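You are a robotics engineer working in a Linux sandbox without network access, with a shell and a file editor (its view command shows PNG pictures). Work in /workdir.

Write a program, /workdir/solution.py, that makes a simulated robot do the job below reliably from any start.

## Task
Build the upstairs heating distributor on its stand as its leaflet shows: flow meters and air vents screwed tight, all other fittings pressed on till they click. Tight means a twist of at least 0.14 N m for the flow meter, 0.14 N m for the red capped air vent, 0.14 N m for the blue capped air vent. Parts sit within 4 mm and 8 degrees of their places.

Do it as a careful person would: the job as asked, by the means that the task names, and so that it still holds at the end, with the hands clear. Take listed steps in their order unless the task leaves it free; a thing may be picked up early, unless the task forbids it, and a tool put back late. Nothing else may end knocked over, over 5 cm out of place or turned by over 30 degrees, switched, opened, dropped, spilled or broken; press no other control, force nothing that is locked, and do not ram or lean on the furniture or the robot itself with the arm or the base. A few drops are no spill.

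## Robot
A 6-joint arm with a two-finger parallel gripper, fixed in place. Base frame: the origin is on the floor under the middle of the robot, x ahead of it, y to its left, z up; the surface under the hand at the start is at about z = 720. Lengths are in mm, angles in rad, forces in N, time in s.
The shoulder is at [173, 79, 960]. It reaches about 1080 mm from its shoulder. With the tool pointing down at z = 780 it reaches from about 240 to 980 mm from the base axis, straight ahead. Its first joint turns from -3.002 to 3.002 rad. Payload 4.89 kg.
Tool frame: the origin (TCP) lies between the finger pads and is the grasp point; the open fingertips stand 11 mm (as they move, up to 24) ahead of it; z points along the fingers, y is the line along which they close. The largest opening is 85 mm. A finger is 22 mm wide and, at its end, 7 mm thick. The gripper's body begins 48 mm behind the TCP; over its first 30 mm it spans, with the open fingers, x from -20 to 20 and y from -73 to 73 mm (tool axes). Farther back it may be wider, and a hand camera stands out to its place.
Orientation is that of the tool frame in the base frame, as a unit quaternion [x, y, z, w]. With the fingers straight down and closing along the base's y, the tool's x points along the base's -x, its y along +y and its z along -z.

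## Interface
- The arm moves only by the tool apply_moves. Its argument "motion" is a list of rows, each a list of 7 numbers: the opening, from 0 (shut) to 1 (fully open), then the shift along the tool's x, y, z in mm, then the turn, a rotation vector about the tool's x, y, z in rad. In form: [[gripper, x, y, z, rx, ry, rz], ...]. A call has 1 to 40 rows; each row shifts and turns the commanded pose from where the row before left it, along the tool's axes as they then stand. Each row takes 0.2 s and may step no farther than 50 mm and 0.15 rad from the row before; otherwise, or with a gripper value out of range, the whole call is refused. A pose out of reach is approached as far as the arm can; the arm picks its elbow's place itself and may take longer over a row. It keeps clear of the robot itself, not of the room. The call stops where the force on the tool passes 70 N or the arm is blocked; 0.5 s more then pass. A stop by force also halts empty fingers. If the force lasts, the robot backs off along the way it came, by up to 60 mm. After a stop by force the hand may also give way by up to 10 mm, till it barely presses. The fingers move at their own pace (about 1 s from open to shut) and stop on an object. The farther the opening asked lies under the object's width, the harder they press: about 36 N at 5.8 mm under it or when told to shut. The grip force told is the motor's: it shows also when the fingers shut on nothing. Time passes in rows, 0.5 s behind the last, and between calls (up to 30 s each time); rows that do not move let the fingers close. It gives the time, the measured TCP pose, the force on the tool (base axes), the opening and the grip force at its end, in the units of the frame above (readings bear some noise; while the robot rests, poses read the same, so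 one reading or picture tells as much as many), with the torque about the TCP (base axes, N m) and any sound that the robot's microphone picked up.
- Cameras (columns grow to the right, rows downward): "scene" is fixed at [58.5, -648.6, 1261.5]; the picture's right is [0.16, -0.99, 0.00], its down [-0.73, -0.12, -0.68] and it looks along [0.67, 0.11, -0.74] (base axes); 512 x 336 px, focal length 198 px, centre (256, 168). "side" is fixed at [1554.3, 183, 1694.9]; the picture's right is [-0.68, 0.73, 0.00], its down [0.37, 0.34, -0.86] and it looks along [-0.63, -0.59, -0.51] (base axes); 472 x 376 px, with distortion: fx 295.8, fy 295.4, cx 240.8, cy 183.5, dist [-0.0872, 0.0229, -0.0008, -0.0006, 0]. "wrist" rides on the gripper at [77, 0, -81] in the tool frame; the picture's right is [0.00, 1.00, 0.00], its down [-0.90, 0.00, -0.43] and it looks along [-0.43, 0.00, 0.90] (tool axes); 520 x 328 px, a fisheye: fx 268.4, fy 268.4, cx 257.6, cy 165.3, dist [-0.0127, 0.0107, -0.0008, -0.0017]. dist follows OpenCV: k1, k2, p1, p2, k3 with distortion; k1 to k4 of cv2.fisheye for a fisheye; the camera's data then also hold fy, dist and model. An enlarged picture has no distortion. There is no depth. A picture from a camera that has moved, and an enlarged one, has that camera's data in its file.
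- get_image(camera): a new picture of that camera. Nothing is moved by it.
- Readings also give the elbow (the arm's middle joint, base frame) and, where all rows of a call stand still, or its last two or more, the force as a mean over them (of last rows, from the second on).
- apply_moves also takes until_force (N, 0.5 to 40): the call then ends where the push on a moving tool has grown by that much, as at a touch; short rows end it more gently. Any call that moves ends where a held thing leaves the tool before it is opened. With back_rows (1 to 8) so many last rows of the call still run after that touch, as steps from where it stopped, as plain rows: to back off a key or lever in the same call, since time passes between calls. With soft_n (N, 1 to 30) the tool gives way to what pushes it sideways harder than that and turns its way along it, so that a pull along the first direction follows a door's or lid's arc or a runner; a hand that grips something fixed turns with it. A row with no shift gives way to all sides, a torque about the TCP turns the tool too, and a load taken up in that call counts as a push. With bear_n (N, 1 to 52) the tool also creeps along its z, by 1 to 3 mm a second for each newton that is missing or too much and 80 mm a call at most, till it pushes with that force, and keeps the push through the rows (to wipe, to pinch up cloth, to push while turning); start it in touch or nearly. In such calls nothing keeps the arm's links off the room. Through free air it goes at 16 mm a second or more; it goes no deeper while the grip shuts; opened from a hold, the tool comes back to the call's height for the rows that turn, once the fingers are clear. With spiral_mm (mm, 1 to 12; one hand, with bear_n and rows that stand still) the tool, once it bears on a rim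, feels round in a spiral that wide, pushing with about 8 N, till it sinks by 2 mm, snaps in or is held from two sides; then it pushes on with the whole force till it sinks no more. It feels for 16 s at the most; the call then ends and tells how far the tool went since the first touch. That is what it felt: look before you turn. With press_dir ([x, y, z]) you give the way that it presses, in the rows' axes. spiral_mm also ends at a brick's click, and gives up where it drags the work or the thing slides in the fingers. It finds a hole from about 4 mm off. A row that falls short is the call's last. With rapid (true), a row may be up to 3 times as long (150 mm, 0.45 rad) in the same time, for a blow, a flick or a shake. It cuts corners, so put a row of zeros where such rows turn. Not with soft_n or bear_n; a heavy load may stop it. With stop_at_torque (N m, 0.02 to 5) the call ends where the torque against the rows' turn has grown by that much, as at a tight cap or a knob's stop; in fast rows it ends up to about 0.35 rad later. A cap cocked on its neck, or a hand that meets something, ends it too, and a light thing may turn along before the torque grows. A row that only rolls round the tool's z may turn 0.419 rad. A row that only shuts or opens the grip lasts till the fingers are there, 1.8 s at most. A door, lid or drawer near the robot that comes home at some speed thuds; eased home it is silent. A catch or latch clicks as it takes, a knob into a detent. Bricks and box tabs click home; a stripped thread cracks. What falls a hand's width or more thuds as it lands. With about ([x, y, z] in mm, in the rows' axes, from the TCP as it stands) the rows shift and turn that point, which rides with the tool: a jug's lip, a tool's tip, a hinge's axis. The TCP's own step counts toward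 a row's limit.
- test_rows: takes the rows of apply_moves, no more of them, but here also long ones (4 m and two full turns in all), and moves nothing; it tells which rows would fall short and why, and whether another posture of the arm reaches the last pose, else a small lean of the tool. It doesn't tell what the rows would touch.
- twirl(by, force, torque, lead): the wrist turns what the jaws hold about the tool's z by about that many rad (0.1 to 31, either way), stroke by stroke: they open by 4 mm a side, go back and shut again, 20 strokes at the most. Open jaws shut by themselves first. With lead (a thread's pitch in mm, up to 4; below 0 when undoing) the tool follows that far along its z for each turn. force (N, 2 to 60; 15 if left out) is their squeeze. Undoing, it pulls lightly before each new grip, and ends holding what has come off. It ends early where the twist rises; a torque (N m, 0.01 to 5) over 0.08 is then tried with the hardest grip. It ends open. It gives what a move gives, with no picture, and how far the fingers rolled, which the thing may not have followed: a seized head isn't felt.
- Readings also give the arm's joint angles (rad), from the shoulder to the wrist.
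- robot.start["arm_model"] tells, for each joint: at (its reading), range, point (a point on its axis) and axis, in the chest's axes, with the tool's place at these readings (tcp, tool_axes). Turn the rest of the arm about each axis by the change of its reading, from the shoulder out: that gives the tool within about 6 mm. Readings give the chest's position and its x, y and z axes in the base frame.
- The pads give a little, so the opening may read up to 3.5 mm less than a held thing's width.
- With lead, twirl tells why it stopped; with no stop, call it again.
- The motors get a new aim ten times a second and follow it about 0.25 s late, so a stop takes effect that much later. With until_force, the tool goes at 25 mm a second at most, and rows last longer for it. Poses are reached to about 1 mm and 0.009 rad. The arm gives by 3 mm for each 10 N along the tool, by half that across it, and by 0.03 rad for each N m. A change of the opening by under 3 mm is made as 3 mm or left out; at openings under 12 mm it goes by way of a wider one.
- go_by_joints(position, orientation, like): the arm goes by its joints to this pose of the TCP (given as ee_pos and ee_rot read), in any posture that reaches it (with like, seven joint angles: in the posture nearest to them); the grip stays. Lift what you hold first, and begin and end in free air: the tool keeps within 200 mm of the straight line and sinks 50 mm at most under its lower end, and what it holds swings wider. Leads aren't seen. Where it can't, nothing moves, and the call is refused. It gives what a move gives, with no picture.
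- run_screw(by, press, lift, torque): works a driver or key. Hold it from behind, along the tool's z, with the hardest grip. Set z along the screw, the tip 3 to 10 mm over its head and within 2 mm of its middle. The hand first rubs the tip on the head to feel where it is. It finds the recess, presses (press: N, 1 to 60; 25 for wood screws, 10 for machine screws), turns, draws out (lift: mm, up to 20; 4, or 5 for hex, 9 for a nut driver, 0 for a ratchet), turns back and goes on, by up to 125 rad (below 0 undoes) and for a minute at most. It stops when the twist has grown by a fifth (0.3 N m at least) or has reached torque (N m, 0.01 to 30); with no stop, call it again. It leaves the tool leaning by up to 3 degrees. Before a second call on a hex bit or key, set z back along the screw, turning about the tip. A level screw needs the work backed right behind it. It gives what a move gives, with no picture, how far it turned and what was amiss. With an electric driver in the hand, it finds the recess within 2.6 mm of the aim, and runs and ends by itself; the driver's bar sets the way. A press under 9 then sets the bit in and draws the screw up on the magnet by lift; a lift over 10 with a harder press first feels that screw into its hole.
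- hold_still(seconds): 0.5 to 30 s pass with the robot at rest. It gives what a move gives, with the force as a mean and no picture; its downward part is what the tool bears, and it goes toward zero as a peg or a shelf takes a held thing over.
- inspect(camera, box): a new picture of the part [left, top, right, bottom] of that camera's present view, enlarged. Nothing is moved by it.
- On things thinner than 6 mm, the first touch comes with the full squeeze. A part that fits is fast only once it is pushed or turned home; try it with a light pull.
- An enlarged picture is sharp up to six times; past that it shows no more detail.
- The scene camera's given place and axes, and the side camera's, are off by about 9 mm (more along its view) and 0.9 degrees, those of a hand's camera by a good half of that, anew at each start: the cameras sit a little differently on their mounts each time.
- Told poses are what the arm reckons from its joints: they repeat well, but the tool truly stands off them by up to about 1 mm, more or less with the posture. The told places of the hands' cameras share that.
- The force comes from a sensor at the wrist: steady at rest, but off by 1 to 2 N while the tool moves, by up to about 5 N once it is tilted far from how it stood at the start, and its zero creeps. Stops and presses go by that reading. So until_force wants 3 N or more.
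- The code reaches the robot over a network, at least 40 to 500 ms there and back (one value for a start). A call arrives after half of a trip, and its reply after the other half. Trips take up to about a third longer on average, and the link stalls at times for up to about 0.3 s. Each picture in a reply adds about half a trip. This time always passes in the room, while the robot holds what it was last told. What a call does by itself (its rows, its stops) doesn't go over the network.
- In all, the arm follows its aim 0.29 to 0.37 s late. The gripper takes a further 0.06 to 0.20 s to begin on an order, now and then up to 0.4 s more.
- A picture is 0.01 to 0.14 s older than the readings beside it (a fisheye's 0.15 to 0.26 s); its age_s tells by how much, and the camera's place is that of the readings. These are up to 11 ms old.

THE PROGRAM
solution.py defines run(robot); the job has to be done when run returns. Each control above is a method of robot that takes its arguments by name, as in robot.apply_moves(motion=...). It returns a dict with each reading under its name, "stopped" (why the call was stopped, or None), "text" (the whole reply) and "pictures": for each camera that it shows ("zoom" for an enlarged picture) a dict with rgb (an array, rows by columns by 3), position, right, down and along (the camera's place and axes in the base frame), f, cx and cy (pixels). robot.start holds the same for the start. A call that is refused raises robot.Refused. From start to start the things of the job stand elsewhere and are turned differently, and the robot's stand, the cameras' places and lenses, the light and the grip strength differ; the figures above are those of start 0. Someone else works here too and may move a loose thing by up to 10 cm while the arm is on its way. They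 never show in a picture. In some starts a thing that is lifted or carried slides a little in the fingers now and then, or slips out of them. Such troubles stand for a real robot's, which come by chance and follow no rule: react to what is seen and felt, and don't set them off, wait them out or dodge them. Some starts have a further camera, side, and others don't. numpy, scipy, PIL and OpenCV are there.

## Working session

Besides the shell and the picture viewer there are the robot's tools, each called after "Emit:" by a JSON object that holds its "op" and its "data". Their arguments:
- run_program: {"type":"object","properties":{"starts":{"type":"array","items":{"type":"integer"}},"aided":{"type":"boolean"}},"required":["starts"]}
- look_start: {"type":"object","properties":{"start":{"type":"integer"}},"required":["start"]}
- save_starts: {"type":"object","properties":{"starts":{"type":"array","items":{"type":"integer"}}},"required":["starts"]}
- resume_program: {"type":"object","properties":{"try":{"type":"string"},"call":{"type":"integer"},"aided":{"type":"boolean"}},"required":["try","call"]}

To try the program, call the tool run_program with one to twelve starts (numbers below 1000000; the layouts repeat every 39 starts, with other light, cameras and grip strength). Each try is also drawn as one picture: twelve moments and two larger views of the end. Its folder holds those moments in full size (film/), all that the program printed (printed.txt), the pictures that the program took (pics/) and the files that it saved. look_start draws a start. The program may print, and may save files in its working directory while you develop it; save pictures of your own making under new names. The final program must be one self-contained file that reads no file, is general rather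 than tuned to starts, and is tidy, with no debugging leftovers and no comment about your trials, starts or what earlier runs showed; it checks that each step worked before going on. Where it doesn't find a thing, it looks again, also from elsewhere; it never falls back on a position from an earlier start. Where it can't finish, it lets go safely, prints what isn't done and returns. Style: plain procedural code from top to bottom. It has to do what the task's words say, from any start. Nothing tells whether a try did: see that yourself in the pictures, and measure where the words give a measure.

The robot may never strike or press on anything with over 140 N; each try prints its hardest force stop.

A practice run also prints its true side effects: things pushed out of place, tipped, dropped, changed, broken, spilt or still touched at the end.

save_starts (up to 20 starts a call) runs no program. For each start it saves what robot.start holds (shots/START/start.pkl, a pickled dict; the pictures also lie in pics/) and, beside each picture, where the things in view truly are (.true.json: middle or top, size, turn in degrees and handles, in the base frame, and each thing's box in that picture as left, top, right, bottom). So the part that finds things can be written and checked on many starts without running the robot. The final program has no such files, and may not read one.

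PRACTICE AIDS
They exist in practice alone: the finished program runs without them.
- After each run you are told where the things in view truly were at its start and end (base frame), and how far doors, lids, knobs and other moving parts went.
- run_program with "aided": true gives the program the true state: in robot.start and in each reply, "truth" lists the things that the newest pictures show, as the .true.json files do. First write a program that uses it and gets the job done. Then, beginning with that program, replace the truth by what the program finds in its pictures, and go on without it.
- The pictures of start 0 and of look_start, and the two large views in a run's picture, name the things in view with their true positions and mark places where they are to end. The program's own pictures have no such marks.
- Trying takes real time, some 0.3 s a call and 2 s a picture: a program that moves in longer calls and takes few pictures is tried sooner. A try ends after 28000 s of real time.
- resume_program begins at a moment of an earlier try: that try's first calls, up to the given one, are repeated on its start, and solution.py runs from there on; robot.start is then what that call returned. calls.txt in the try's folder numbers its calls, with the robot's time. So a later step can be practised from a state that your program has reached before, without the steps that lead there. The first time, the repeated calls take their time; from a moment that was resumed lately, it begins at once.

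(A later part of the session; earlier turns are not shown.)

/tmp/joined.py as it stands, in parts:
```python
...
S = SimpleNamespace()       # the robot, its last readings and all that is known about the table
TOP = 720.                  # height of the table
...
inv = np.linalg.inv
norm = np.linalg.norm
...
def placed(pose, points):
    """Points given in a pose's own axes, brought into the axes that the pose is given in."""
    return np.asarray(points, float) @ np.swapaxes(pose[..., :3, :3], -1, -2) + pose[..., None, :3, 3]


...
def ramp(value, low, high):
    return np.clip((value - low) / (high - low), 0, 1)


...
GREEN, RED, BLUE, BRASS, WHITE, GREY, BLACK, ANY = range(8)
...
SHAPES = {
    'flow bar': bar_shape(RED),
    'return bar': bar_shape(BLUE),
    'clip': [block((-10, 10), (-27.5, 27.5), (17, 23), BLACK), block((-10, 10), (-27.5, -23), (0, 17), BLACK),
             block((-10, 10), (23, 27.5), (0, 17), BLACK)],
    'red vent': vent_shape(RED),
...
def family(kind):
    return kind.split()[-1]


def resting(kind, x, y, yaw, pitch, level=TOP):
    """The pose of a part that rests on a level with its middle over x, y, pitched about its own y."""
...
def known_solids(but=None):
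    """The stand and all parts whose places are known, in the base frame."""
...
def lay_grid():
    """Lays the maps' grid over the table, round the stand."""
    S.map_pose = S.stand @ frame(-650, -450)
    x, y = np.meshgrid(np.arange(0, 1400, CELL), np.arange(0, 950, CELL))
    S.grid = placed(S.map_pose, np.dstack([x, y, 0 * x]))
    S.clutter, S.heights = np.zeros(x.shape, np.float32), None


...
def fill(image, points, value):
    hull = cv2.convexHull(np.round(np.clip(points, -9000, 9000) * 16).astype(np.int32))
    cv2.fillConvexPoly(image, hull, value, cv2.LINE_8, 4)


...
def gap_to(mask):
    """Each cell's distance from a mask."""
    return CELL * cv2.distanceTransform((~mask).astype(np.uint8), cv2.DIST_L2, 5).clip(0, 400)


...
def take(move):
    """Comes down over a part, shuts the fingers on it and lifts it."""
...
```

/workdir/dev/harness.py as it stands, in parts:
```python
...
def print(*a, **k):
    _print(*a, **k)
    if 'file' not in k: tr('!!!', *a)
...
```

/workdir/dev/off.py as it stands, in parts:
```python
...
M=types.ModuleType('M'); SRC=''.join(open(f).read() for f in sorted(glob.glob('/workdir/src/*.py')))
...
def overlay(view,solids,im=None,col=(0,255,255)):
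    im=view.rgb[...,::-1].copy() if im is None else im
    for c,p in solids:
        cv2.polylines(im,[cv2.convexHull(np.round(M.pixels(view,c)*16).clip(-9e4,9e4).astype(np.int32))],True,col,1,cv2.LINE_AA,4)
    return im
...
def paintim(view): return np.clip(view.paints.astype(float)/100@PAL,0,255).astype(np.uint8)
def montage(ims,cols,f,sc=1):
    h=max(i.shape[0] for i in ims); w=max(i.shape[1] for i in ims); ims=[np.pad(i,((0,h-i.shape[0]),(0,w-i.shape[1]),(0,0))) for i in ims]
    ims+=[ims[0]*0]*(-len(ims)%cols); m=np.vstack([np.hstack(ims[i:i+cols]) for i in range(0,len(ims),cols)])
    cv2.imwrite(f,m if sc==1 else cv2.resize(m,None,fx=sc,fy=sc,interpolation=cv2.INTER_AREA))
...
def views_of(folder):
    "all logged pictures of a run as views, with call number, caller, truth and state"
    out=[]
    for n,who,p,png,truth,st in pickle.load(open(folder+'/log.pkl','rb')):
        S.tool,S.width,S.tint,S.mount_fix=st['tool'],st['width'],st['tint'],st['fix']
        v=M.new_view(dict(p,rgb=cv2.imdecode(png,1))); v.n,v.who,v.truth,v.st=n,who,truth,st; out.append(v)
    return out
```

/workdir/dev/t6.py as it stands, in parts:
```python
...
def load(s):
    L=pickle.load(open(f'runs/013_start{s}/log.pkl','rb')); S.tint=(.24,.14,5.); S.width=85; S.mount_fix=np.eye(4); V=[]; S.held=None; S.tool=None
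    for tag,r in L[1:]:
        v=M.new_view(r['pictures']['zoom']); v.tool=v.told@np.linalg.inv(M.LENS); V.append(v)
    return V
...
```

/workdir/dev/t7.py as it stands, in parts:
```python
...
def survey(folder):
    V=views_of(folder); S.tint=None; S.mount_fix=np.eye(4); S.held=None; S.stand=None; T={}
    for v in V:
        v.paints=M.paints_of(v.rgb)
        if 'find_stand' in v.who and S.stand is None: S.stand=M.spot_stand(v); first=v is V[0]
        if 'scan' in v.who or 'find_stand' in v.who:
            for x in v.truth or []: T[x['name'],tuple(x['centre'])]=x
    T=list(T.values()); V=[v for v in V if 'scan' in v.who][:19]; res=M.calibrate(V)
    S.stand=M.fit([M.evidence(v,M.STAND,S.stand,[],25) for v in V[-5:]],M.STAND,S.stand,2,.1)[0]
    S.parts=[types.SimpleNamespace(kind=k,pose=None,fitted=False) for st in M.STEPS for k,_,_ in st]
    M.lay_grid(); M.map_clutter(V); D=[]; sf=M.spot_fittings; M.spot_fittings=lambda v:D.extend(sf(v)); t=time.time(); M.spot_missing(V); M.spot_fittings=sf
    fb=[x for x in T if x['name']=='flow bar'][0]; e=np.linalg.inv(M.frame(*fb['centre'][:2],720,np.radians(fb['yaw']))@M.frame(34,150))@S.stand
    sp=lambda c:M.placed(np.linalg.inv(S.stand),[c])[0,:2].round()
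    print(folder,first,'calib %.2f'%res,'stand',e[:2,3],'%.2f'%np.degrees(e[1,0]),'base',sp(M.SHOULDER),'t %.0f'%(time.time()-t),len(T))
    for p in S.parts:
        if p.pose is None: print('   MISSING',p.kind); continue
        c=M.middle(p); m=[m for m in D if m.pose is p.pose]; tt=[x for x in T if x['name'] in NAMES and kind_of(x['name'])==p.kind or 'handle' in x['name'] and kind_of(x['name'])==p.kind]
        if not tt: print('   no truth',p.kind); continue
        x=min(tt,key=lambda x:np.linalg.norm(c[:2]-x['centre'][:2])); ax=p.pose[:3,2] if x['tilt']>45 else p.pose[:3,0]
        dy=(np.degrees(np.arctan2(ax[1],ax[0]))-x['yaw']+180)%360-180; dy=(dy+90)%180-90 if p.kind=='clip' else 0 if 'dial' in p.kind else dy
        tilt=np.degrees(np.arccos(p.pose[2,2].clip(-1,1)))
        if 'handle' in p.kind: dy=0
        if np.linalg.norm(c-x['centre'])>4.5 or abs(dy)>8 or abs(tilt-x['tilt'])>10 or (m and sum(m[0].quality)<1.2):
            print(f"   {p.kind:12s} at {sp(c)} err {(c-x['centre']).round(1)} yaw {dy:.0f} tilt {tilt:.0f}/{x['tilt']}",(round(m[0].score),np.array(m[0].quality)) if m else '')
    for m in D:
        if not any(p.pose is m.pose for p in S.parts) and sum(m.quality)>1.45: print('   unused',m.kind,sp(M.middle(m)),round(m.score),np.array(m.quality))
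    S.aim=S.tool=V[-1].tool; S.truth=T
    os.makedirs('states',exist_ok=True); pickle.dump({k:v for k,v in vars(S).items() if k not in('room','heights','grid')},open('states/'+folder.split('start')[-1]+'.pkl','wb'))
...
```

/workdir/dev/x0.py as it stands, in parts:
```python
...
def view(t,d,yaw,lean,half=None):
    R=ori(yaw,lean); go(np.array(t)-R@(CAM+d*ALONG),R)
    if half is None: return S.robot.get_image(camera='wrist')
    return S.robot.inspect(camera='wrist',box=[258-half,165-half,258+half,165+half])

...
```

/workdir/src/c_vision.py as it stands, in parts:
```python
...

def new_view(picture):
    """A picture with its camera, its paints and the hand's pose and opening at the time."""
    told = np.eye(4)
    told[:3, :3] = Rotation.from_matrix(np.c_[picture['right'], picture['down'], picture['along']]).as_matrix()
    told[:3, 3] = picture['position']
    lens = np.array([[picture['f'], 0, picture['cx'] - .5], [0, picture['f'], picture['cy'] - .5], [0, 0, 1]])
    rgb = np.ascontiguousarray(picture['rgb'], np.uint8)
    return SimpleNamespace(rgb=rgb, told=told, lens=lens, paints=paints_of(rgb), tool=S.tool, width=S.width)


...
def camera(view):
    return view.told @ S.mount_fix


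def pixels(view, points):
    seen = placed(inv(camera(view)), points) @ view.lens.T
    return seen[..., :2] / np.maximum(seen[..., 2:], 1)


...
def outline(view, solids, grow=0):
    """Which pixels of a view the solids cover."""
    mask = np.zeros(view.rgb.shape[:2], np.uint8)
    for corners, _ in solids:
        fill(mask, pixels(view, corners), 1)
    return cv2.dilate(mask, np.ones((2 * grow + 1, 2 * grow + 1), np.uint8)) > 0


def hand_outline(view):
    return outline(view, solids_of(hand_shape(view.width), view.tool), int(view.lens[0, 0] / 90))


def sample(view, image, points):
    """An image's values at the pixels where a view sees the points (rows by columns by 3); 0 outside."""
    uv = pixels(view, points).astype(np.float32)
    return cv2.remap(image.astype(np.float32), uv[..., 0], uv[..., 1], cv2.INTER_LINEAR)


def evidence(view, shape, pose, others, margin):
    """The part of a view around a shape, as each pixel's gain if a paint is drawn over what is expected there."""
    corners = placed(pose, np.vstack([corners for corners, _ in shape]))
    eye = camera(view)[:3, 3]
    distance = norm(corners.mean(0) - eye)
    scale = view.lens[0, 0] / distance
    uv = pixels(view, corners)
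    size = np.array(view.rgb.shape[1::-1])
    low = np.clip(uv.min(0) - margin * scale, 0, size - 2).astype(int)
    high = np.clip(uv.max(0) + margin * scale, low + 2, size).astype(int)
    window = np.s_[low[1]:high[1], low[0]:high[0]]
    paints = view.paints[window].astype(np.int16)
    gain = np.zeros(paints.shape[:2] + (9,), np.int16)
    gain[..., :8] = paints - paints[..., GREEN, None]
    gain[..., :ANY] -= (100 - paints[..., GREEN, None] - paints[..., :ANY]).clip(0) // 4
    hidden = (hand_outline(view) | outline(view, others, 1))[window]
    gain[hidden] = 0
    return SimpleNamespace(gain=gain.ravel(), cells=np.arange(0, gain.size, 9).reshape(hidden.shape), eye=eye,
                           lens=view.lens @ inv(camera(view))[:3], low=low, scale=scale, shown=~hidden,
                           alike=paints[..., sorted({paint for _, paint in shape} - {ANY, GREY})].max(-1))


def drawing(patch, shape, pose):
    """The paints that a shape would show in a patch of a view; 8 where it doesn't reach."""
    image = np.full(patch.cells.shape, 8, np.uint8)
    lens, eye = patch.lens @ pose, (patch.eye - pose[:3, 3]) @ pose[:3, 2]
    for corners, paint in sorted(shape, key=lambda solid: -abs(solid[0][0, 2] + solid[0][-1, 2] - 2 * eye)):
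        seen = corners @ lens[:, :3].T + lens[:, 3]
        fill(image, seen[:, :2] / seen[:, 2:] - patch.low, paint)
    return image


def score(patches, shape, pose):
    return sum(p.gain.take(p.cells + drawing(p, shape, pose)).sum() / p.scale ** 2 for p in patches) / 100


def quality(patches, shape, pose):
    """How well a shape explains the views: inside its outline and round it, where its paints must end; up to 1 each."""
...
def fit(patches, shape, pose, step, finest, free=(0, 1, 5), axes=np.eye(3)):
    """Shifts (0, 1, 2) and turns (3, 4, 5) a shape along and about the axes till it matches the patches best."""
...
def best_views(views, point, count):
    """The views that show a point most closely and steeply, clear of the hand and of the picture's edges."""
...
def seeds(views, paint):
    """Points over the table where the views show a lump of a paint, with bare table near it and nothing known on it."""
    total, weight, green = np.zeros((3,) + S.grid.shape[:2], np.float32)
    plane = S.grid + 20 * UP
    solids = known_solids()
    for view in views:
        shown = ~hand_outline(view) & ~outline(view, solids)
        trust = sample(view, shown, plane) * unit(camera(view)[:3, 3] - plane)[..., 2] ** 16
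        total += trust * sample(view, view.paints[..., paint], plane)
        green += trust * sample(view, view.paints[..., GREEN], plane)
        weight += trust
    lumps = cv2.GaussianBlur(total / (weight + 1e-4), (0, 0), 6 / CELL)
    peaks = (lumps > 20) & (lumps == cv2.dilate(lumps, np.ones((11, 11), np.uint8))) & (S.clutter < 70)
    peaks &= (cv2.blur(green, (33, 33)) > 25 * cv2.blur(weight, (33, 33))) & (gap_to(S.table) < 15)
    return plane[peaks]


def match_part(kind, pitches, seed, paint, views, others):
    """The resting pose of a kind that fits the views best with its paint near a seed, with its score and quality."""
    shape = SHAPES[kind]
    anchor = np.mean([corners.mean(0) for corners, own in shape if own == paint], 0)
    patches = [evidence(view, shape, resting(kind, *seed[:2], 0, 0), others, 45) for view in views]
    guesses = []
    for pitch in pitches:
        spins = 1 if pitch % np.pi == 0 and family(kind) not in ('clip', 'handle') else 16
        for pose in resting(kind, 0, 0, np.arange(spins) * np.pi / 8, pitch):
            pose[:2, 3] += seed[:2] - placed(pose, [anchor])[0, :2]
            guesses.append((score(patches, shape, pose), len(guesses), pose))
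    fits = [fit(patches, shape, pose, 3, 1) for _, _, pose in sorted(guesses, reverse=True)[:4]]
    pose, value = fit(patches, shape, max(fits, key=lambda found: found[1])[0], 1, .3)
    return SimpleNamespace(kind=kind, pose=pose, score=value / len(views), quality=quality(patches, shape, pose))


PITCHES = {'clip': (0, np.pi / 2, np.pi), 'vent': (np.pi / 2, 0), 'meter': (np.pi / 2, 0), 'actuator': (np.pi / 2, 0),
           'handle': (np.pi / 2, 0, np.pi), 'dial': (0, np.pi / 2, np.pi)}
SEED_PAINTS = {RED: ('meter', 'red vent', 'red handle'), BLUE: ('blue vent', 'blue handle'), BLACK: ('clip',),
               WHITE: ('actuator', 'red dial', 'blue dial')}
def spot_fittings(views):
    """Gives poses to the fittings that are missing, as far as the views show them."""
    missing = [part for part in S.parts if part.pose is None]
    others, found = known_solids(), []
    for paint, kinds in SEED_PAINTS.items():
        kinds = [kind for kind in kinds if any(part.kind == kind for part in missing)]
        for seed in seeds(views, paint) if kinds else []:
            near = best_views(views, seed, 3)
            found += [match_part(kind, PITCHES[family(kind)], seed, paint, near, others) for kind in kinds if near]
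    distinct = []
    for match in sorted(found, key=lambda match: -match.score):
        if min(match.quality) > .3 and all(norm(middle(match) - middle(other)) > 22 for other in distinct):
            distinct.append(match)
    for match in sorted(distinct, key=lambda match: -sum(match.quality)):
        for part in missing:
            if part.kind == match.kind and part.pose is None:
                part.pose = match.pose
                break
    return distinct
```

```bash
cd /workdir; python - <<'EOF'
p='src/c_vision.py'; s=open(p).read()
a=s.index('def evidence'); b=s.index('def drawing(')
s=s[:a]+'''def edges_of(rgb, scale):
    """How much of an edge lies between each pixel and its neighbour below, and its neighbour to the right."""
    blur = max(.6, scale / 3)
    smooth = cv2.GaussianBlur(np.log(rgb + np.float32(25)), (0, 0), blur)
    down, right = (norm(np.diff(smooth, axis=axis, append=smooth.take([-1], axis)), axis=2) for axis in (0, 1))
    slope = np.hypot(down, right) + 1e-6
    strength = slope / (slope + .2 / (blur + .6)) - .2
    return strength * down / slope, strength * right / slope


def evidence(view, shape, pose, others, margin):
    """The part of a view around a shape: its edges, and each pixel's gain if a paint covers what is expected there."""
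    corners = placed(pose, np.vstack([corners for corners, _ in shape]))
    eye = camera(view)[:3, 3]
    scale = view.lens[0, 0] / norm(corners.mean(0) - eye)
    uv = pixels(view, corners)
    size = np.array(view.rgb.shape[1::-1])
    low = np.clip(uv.min(0) - margin * scale, 0, size - 2).astype(int)
    high = np.clip(uv.max(0) + margin * scale, low + 2, size).astype(int)
    window = np.s_[low[1]:high[1], low[0]:high[0]]
    ground = np.full(view.rgb.shape[:2], GREEN, np.uint8)
    for corners, paint in others:
        if corners[:, 2].max() < TOP + 13:
            fill(ground, pixels(view, corners), paint)
    ground = ground[window][..., None]
    paints = view.paints[window].astype(np.int16)
    expected = np.take_along_axis(paints, ground, 2)
    gain = np.zeros(paints.shape[:2] + (9,), np.int16)
    gain[..., :ANY] = paints[..., :ANY] - expected - (100 - expected - paints[..., :ANY]).clip(0) // 4
    gain[..., ANY] = ((50 - 1.5 * expected) * (ground == GREEN))[..., 0]
    shown = ~(hand_outline(view) | outline(view, [solid for solid in others if solid[0][:, 2].max() > TOP + 13], 1))[window]
    own = sorted({paint for _, paint in shape} - {ANY, GREY})
    return SimpleNamespace(gain=(gain * shown[..., None]).ravel(), cells=np.arange(0, gain.size, 9).reshape(shown.shape),
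                           edges=[edge * shown for edge in edges_of(view.rgb[window], scale)], shown=shown,
                           alike=(paints * (np.arange(8) != ground))[..., own].max(-1),
                           eye=eye, lens=view.lens @ inv(camera(view))[:3], low=low, scale=scale)


'''+s[b:]
s=s.replace('''    return sum(p.gain.take(p.cells + drawing(p, shape, pose)).sum() / p.scale ** 2 for p in patches) / 100
''','''    """How well a shape's paints and edges match the patches, in square millimetres."""
    total = 0
    for patch in patches:
        image = drawing(patch, shape, pose)
        down, right = patch.edges
        edges = down[:-1][image[1:] != image[:-1]].sum() + right[:, :-1][image[:, 1:] != image[:, :-1]].sum()
        total += patch.gain.take(patch.cells + image).sum() / 100 / patch.scale ** 2 + EDGE * edges / patch.scale
    return total
''')
s=s.replace("def new_view(picture):","EDGE = 5\n\n\ndef new_view(picture):")
a=s.index('def match_part'); b=s.index('PITCHES = ')
s=s[:a]+'''def anchor_of(kind):
    """The middle of the paint by which a kind is spotted, in its own axes."""
    paint = next(paint for paint, kinds in SEED_PAINTS.items() if kind in kinds)
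    return np.mean([corners.mean(0) for corners, own in SHAPES[kind] if own == paint], 0)


def match_part(kind, seed, views, others, likely=None):
    """The resting pose of a kind that fits the views best near a seed. A likely pitch wins a close contest."""
    shape, pitches = SHAPES[kind], PITCHES[family(kind)]
    likely = pitches[0] if likely is None else likely
    patches = [evidence(view, shape, resting(kind, *seed[:2], 0, 0), others, 40) for view in views]
    fits = []
    for pitch in pitches:
        spins = 1 if pitch % np.pi == 0 and family(kind) not in ('clip', 'handle') else 16
        guesses = resting(kind, 0, 0, np.arange(spins) * np.pi / 8, pitch)
        guesses[:, :2, 3] += seed[:2] - placed(guesses, [anchor_of(kind)])[:, 0, :2]
        usual = abs(pitch - likely) < .5
        for guess in sorted(guesses, key=lambda guess: -score(patches, shape, guess))[:4 if usual else 2]:
            pose, value = fit(patches, shape, guess, 3, .7)
            fits.append((value * (1 if usual else .85), len(fits), pose))
    pose, value = fit(patches, shape, max(fits)[2], .7, .12)
    return SimpleNamespace(kind=kind, pose=pose, score=value / len(views), quality=quality(patches, shape, pose))


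'''+s[b:]
s=s.replace("match_part(kind, PITCHES[family(kind)], seed, paint, near, others)","match_part(kind, seed, near, others)")
s=s.replace("    for match in sorted(distinct, key=lambda match: -sum(match.quality)):","    for match in sorted(distinct, key=lambda match: ramp(norm((match.pose - S.stand)[:3, 3]), 450, 650) - sum(match.quality)):")
s=s.replace("& (gap_to(S.table) < 15)\n","& (gap_to(S.table) < 15)\n    peaks &= norm(plane - S.stand[:3, 3], axis=-1) < 680\n")
s=s.replace("    solids = known_solids()\n    for view in views:\n        shown","    solids = known_solids()[1:]\n    for view in views:\n        shown")
s=s.replace("        green += trust * sample(view, view.paints[..., GREEN], plane)","        green += trust * sample(view, np.maximum(view.paints[..., GREEN], view.paints[..., BRASS]), plane)")
open(p,'w').write(s)
p='dev/t7.py'; s=open(p).read()
s=s.replace("print('   no truth',p.kind); continue","Q.append((p.kind[0]+p.kind.split()[1][0],sp(c).tolist(),round(p.pose[2,2]),round(sum(m[0].quality),2))); continue")
s=s.replace("T={}\n","T={}; Q=[]; E=[]\n").replace("        if 'handle' in p.kind: dy=0\n","        E.append((np.linalg.norm((c-x['centre'])[:2]),abs(dy)))\n").replace("    S.aim=S.tool=V[-1].tool","    print('   median err',np.median(E,0),Q)\n    S.aim=S.tool=V[-1].tool")
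open(p,'w').write(s)
EOF
export OMP_NUM_THREADS=1 OPENBLAS_NUM_THREADS=1; time (python dev/t7.py runs/014_start{0,1,2,3,4} > /tmp/a.txt 2>&1 & python dev/t7.py runs/014_start{5,6,8,9,10,11} > /tmp/b.txt 2>&1; wait); cat /tmp/a.txt /tmp/b.txt
```

```text
runs/014_start0 True calib 0.32 stand [-2.07 -0.38] 0.12 base [   8. -717.] t 18 16
   unused actuator [-140.  -70.] 193 [0.61 0.96]
   median err [1.6  0.54] [('bh', [-287.0, 90.0], 0, np.float64(1.95)), ('rh', [-325.0, -122.0], 0, np.float64(1.87)), ('bd', [-337.0, 29.0], 1, np.float64(1.68)), ('rd', [-385.0, -240.0], 1, np.float64(1.7))]
runs/014_start1 True calib 0.27 stand [-0.43  0.67] -0.03 base [-108.  648.] t 19 16
   actuator     at [-147.  -70.] err [-296.5 -225.5    0. ] yaw 82 tilt 90/91 (248, array([0.84, 1.  ]))
   unused actuator [ 299. -224.] 2044 [0.64 1.  ]
   median err [0.97 1.15] [('bh', [-401.0, 3.0], 0, np.float64(1.92)), ('rh', [-445.0, 207.0], 0, np.float64(1.87)), ('bd', [-296.0, 16.0], 1, np.float64(1.69)), ('rd', [-346.0, -203.0], 1, np.float64(1.69))]
runs/014_start2 True calib 0.38 stand [0.22 0.63] 0.23 base [-106.  648.] t 19 16
   median err [0.96 0.54] [('bh', [-426.0, 157.0], 0, np.float64(1.93)), ('rh', [-396.0, -70.0], 0, np.float64(1.89)), ('bd', [-233.0, 46.0], 1, np.float64(1.84)), ('rd', [-300.0, -96.0], 1, np.float64(1.74))]
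runs/014_start3 True calib 0.29 stand [-0.73  0.24] -0.07 base [-58. 647.] t 18 16
   median err [1.54 0.43] [('bh', [-314.0, 9.0], 0, np.float64(1.91)), ('rh', [-353.0, 117.0], 0, np.float64(1.88)), ('bd', [-371.0, -27.0], 1, np.float64(1.66)), ('rd', [-387.0, -100.0], 1, np.float64(1.74))]
runs/014_start4 True calib 0.33 stand [ 0.38 -0.44] 0.07 base [-251. -599.] t 15 16
   actuator     at [142. 123.] err [-0.6 -0.7  0. ] yaw 90 tilt 90/91 (2333, array([0.74, 1.  ]))
   unused red handle [ 450. -209.] 906 [0.52 0.96]
   unused actuator [-143.  -76.] 165 [0.59 0.9 ]
   median err [0.98 0.42] [('bh', [-423.0, -157.0], 0, np.float64(1.94)), ('rh', [-266.0, 22.0], 0, np.float64(1.9)), ('bd', [-299.0, -235.0], 1, np.float64(1.67)), ('rd', [-266.0, -74.0], 1, np.float64(1.65))]
runs/014_start5 True calib 0.31 stand [0.43 0.99] 0.06 base [-257.  597.] t 16 16
   median err [1.24 0.55] [('bh', [-472.0, 48.0], 0, np.float64(1.92)), ('rh', [-383.0, -76.0], 0, np.float64(1.87)), ('bd', [-381.0, 67.0], 1, np.float64(1.78)), ('rd', [-283.0, 95.0], 1, np.float64(1.72))]
runs/014_start6 True calib 0.30 stand [-0.93  0.31] -0.06 base [-58. 647.] t 18 16
   median err [0.93 0.5 ] [('bh', [-360.0, -5.0], 0, np.float64(1.93)), ('rh', [-289.0, 154.0], 0, np.float64(1.9)), ('bd', [-208.0, -82.0], 1, np.float64(1.71)), ('rd', [-108.0, 126.0], 1, np.float64(1.83))]
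runs/014_start8 True calib 0.29 stand [ 0.63 -0.51] 0.11 base [-108.  598.] t 19 16
   unused actuator [185. 475.] 1616 [0.69 0.83]
   median err [1.18 0.5 ] [('bh', [-356.0, 199.0], 0, np.float64(1.91)), ('rh', [-243.0, 92.0], 1, np.float64(1.78)), ('bd', [-324.0, 117.0], 1, np.float64(1.64)), ('rd', [-382.0, -119.0], 1, np.float64(1.62))]
runs/014_start9 True calib 0.31 stand [-0.1   0.78] 0.00 base [-58. 647.] t 20 16
   return bar   at [ -34. -210.] err [-2.7  3.1  2.8] yaw -0 tilt 0/0 
   median err [1.75 0.81] [('bh', [-401.0, 87.0], 0, np.float64(1.92)), ('rh', [-260.0, -45.0], 0, np.float64(1.92)), ('bd', [-288.0, -222.0], 1, np.float64(1.63)), ('rd', [-283.0, 100.0], 1, np.float64(1.62))]
runs/014_start10 True calib 0.37 stand [-0.76  2.11] 0.12 base [-156.  596.] t 19 16
   meter        at [ 416. -215.] err [-2.2  1.7  0. ] yaw 82 tilt 90/91 (1378, array([0.76, 0.82]))
   median err [2.15 0.63] [('bh', [-418.0, -41.0], 0, np.float64(1.92)), ('rh', [-409.0, 75.0], 0, np.float64(1.9)), ('bd', [-296.0, -101.0], 1, np.float64(1.71)), ('rd', [-335.0, -207.0], 1, np.float64(1.73))]
runs/014_start11 True calib 0.31 stand [0.8  0.55] 0.09 base [-158.  548.] t 21 16
   median err [1.01 0.98] [('bh', [-298.0, -187.0], 0, np.float64(1.73)), ('rh', [-143.0, -103.0], 0, np.float64(1.89)), ('bd', [-379.0, 18.0], 1, np.float64(1.58)), ('rd', [-416.0, -234.0], 1, np.float64(1.64))]
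real	2m27.415s
user	4m22.863s
sys	0m1.203s
```

```bash
cd /workdir; cat > /tmp/w.py <<'EOF'
import sys; sys.path.insert(0,'dev')
from off import *
ims=[]
for s,pt in ((4,(142,123,20)),(10,(416,-215,15)),(1,(-147,-70,12))):
    V=[v for v in views_of(f'runs/014_start{s}') if 'scan' in v.who]
    vars(S).update(pickle.load(open(f'states/{s}.pkl','rb'))); c=S.clutter; st=S.stand; M.lay_grid(); S.clutter=c
    P=M.placed(S.stand,[pt])[0]
    for v in M.best_views(V,P,2):
        u=M.pixels(v,[P])[0].astype(int); w=np.s_[max(0,u[1]-50):u[1]+50,max(0,u[0]-50):u[0]+50]
        ims+=[cv2.resize(i[w],None,fx=3,fy=3,interpolation=0) for i in (v.rgb[...,::-1],paintim(v),overlay(v,M.known_solids()))]
montage(ims,6,'view/a.png')
EOF
python /tmp/w.py
```

```text
(no output)
```

View /workdir/view/a.png

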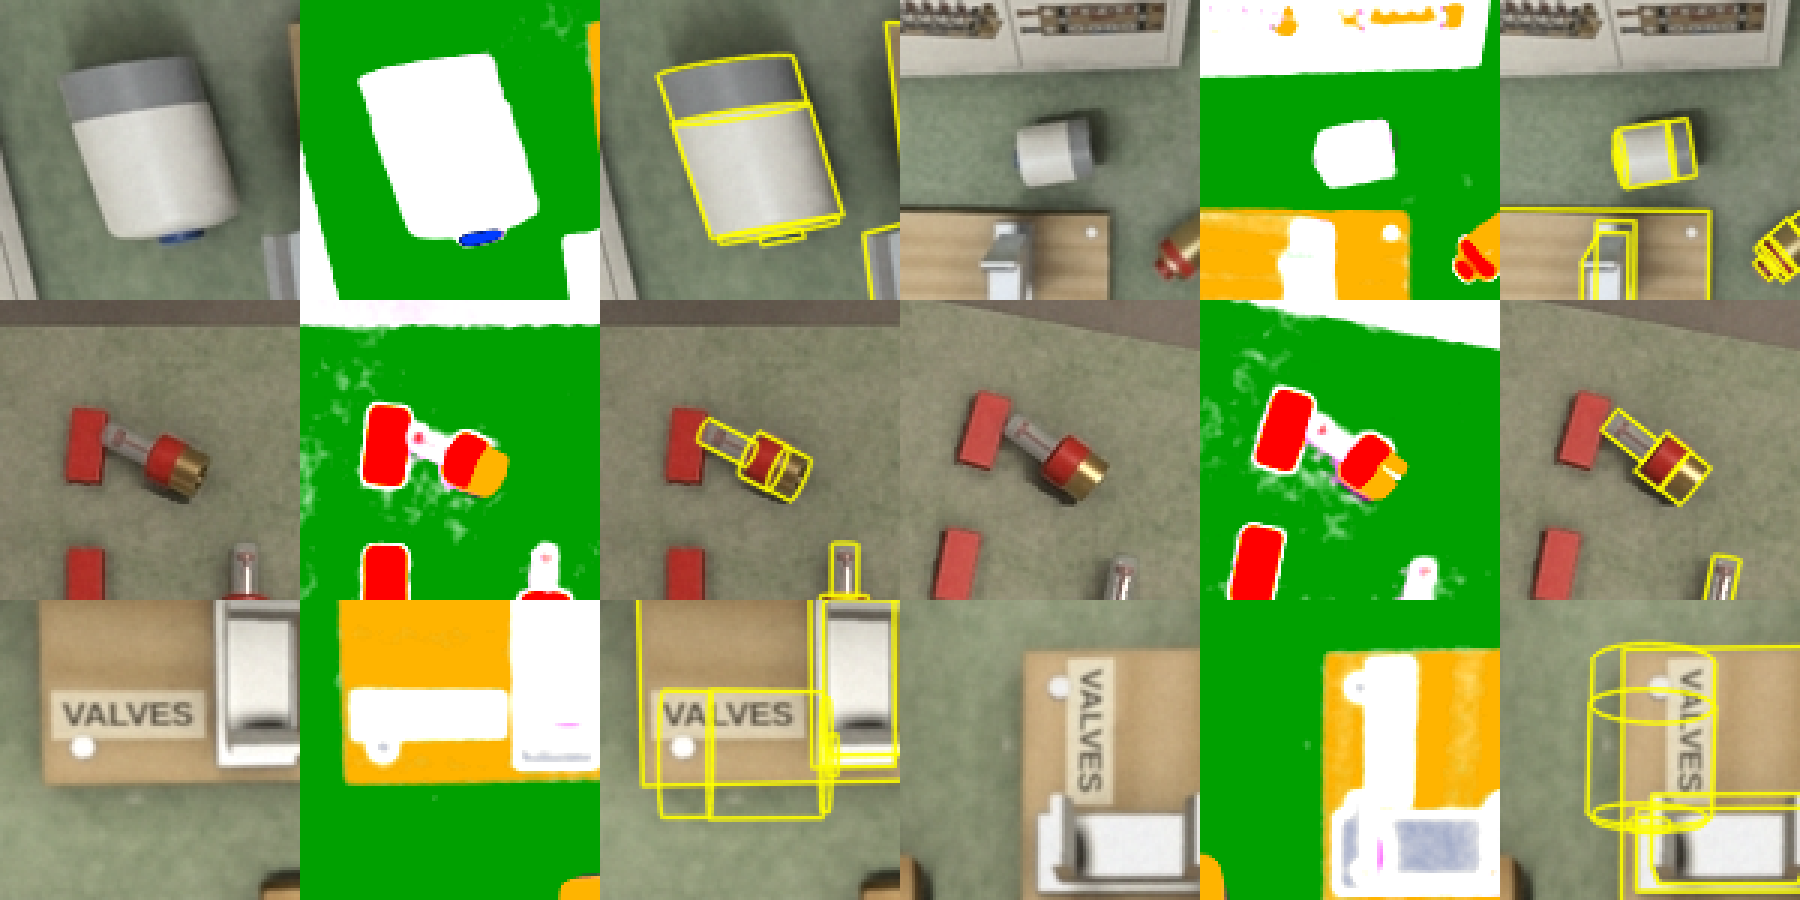

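```bash
cd /workdir && ls && wc -l src/*.py dev/*.py && cat src/a_model.py
```

```text
dev
pics
runs
shots
solution.py
src
start0
states
view
  179 src/a_model.py
  173 src/b_space.py
  405 src/c_vision.py
  125 src/d_motion.py
  105 src/e_plan.py
  100 src/f_find.py
  164 src/g_work.py
   46 dev/ba.py
    9 dev/build.py
   73 dev/harness.py
   16 dev/lay.py
   17 dev/mont.py
   26 dev/off.py
   28 dev/rect.py
   42 dev/survey_main.py
   14 dev/t1.py
   40 dev/t2.py
   35 dev/t3.py
   24 dev/t4.py
   22 dev/t5.py
   48 dev/t6.py
   39 dev/t7.py
   12 dev/tile.py
   85 dev/x0.py
 1827 total
"""Builds the upstairs heating distributor on its stand, in the order of its leaflet.

The wrist camera surveys the table, finds the stand, the bars and the fittings and maps what stands in the way.
A fitting that lies on its side is first stood up on a free spot. It is then taken from above and pressed on
till it clicks, or screwed on till it is tight. Lengths are in mm; poses are 4 x 4 matrices in the base frame.
"""
import time
from itertools import combinations, product
from types import SimpleNamespace

import cv2
import numpy as np
from scipy.optimize import least_squares
from scipy.spatial.transform import Rotation

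S = SimpleNamespace()       # the robot, its last readings and all that is known about the table
TOP = 720.                  # height of the table
UP = np.array([0., 0., 1.])
DEG = np.pi / 180
inv = np.linalg.inv
norm = np.linalg.norm


# ---------------------------------------------------------------------------------------------- poses and shapes

def frame(x=0., y=0., z=0., yaw=0., pitch=0., roll=0.):
    """A pose, or an array of poses if the arguments are arrays."""
    x, y, z, yaw, pitch, roll = np.broadcast_arrays(x, y, z, yaw, pitch, roll)
    turns = Rotation.from_euler('ZYX', np.stack([yaw, pitch, roll], -1).reshape(-1, 3))
    pose = np.zeros(x.shape + (4, 4))
    pose[..., :3, :3] = turns.as_matrix().reshape(x.shape + (3, 3))
    pose[..., :, 3] = np.stack([x, y, z, np.ones(x.shape)], -1)
    return pose


def placed(pose, points):
    """Points given in a pose's own axes, brought into the axes that the pose is given in."""
    return np.asarray(points, float) @ np.swapaxes(pose[..., :3, :3], -1, -2) + pose[..., None, :3, 3]


def unit(vector):
    return vector / norm(vector, axis=-1, keepdims=True)


def ramp(value, low, high):
    return np.clip((value - low) / (high - low), 0, 1)


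def turn_between(a, b):
    return Rotation.from_matrix(a[:3, :3].T @ b[:3, :3]).as_rotvec()


# A shape is a list of convex solids, each one given as its corners and its paint.
GREEN, RED, BLUE, BRASS, WHITE, GREY, BLACK, ANY = range(8)


def block(xs, ys, zs, paint):
    return np.array(list(product(xs, ys, zs)), float), paint


def drum(radius, zs, paint, x=0.):
    rim = np.arange(24) * 15 * DEG
    return np.array([(x + radius * np.cos(a), radius * np.sin(a), z) for z in zs for a in rim]), paint


def stand_shape():
    shape = [block((-180, 180), (-80, 80), (0, 12), BRASS),
             block((-35, 35), (4.75, 19.25), (12, 12.3), RED), block((-35, 35), (-78.25, -63.75), (12, 12.3), BLUE)]
    for side in (-1, 1):
        shape += [block((103 * side, 129 * side), (-75, 75), (12, 15), ANY),
                  block((105 * side, 125 * side), (-67.5, -22.5), (15, 57), ANY),
                  block((105 * side, 125 * side), (22.5, 67.5), (15, 89), ANY)]
    return shape


def bar_shape(paint):
    shape = [block((-125, 125), (-16, 16), (0, 32), ANY), block((139, 174), (-16, 16), (0, 32), BRASS),
             block((-242, -139), (-16, 16), (0, 32), BRASS)]
    shape += [block((126 * side, 139 * side), (-18, 18), (-3, 36), BRASS) for side in (-1, 1)]
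    shape += [drum(13, (32, 34), paint, x) for x in PORTS] + [drum(6.5, (34, 46), BRASS, x) for x in PORTS]
    return shape + [drum(6, (32, 46), BRASS, x) for x in (VENT_X, DIAL_X, HANDLE_X)]


def vent_shape(paint):
    return [drum(13, (0, 13.5), BRASS), drum(15, (13.5, 31), BRASS), drum(15, (31, 39), paint),
            drum(14.5, (39, 43), BRASS), drum(7.5, (43, 50), paint)]


def dial_shape(paint):
    return [drum(12, (0, 14), ANY), drum(18.75, (14, 27.5), paint), drum(17, (27.5, 28), WHITE)]


def handle_shape(paint):
    wing = ((11, 3), (27, 8.4), (27, 22.2), (22, 24), (11, 16))
    wings = [(np.array([(x, y * side, z) for x in (-4.5, 4.5) for y, z in wing]), paint) for side in (-1, 1)]
    return wings + [block((-9.5, 9.5), (-11, 11), (0, 16), paint)]


# The stand's x runs from the valve ends to the vents, its y from the return bar to the flow bar. A bar's origin
# is under the middle of its tube. A fitting's origin is the middle of its foot, and its z is up once it is on.
PORTS, VENT_X, DIAL_X, HANDLE_X = (-75, -25, 25, 75), 157, -156, -210
STAND = stand_shape()
SHAPES = {
    'flow bar': bar_shape(RED),
    'return bar': bar_shape(BLUE),
    'clip': [block((-10, 10), (-27.5, 27.5), (17, 23), BLACK), block((-10, 10), (-27.5, -23), (0, 17), BLACK),
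             block((-10, 10), (23, 27.5), (0, 17), BLACK)],
    'red vent': vent_shape(RED),
    'blue vent': vent_shape(BLUE),
    'meter': [drum(12.5, (0, 13.5), BRASS), drum(13, (13.5, 30), RED), drum(7, (30, 58), ANY)],
    'actuator': [drum(19.5, (0, 13.5), GREY), drum(20, (13.5, 47), WHITE), drum(18, (47, 49), WHITE),
                 drum(6.5, (49, 51.5), BLUE)],
    'red handle': handle_shape(RED),
    'blue handle': handle_shape(BLUE),
    'red dial': dial_shape(RED),
    'blue dial': dial_shape(BLUE),
}
CORNERS = {kind: np.vstack([corners for corners, _ in shape]) for kind, shape in SHAPES.items()}
MIDDLE = {kind: (corners.min(0) + corners.max(0)) / 2 for kind, corners in CORNERS.items()}

# The leaflet's steps. Each seat is: what goes there, on which bar (or on the stand), and its pose there.
STEPS = [
    [('flow bar', None, frame(0, 45, 62)), ('return bar', None, frame(0, -45, 29.5))],
    [('clip', bar, frame(x, 0, 16.5)) for bar in ('return bar', 'flow bar') for x in (-114, 114)],
    [('blue vent', 'return bar', frame(VENT_X, 0, 34)), ('red vent', 'flow bar', frame(VENT_X, 0, 34))]
    + [('meter', 'flow bar', frame(x, 0, 34)) for x in PORTS],
    [('actuator', 'return bar', frame(x, 0, 34)) for x in PORTS],
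    [('blue handle', 'return bar', frame(HANDLE_X, 0, 34, np.pi / 2)),
     ('red handle', 'flow bar', frame(HANDLE_X, 0, 34, np.pi / 2)),
     ('blue dial', 'return bar', frame(DIAL_X, 0, 34)), ('red dial', 'flow bar', frame(DIAL_X, 0, 34))],
]


def family(kind):
    return kind.split()[-1]


def resting(kind, x, y, yaw, pitch, level=TOP):
    """The pose of a part that rests on a level with its middle over x, y, pitched about its own y."""
    pose = frame(yaw=yaw, pitch=pitch)
    pose[..., :3, 3] -= placed(pose, [MIDDLE[kind]])[..., 0, :]
    pose[..., 0, 3] += x
    pose[..., 1, 3] += y
    pose[..., 2, 3] += level - placed(pose, CORNERS[kind])[..., 2].min(-1)
    return pose


def middle(part):
    return placed(part.pose, [MIDDLE[part.kind]])[0]


def solids_of(shape, pose):
    return [(placed(pose, corners), paint) for corners, paint in shape]


def known_solids(but=None):
    """The stand and all parts whose places are known, in the base frame."""
    solids = solids_of(STAND, S.stand)
    for part in S.parts:
        if part is not but and part is not S.held and part.pose is not None:
            solids += solids_of(SHAPES[part.kind], part.pose)
    return solids


def finger_reach(width):
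    """How far the fingertips stand ahead of the TCP at an opening."""
    return np.sqrt(57.5 ** 2 - (width / 2 - 5.5) ** 2) - 33


def hand_shape(width):
    """What the wrist camera sees of the hand, in the tool's axes."""
    tip, pad = finger_reach(width), width / 2
    shape = [block((-21, 21), (-38, 38), (-62, -48), ANY), drum(39, (-100, -60), ANY)]
    for side in (-1, 1):
        shape += [block((-11.5, 11.5), (side * pad, side * (pad + 9)), (tip - 38, tip), ANY),
                  block((-14, 14), (side * pad, side * (pad + 33)), (tip - 60, tip - 36), ANY),
                  (np.array([(x, side * y, z) for x in (-21, 21) for y, z in
                             ((pad, tip - 38), (pad + 15, tip - 40), (35, -64), (8, -64))]), ANY)]
    return shape
```

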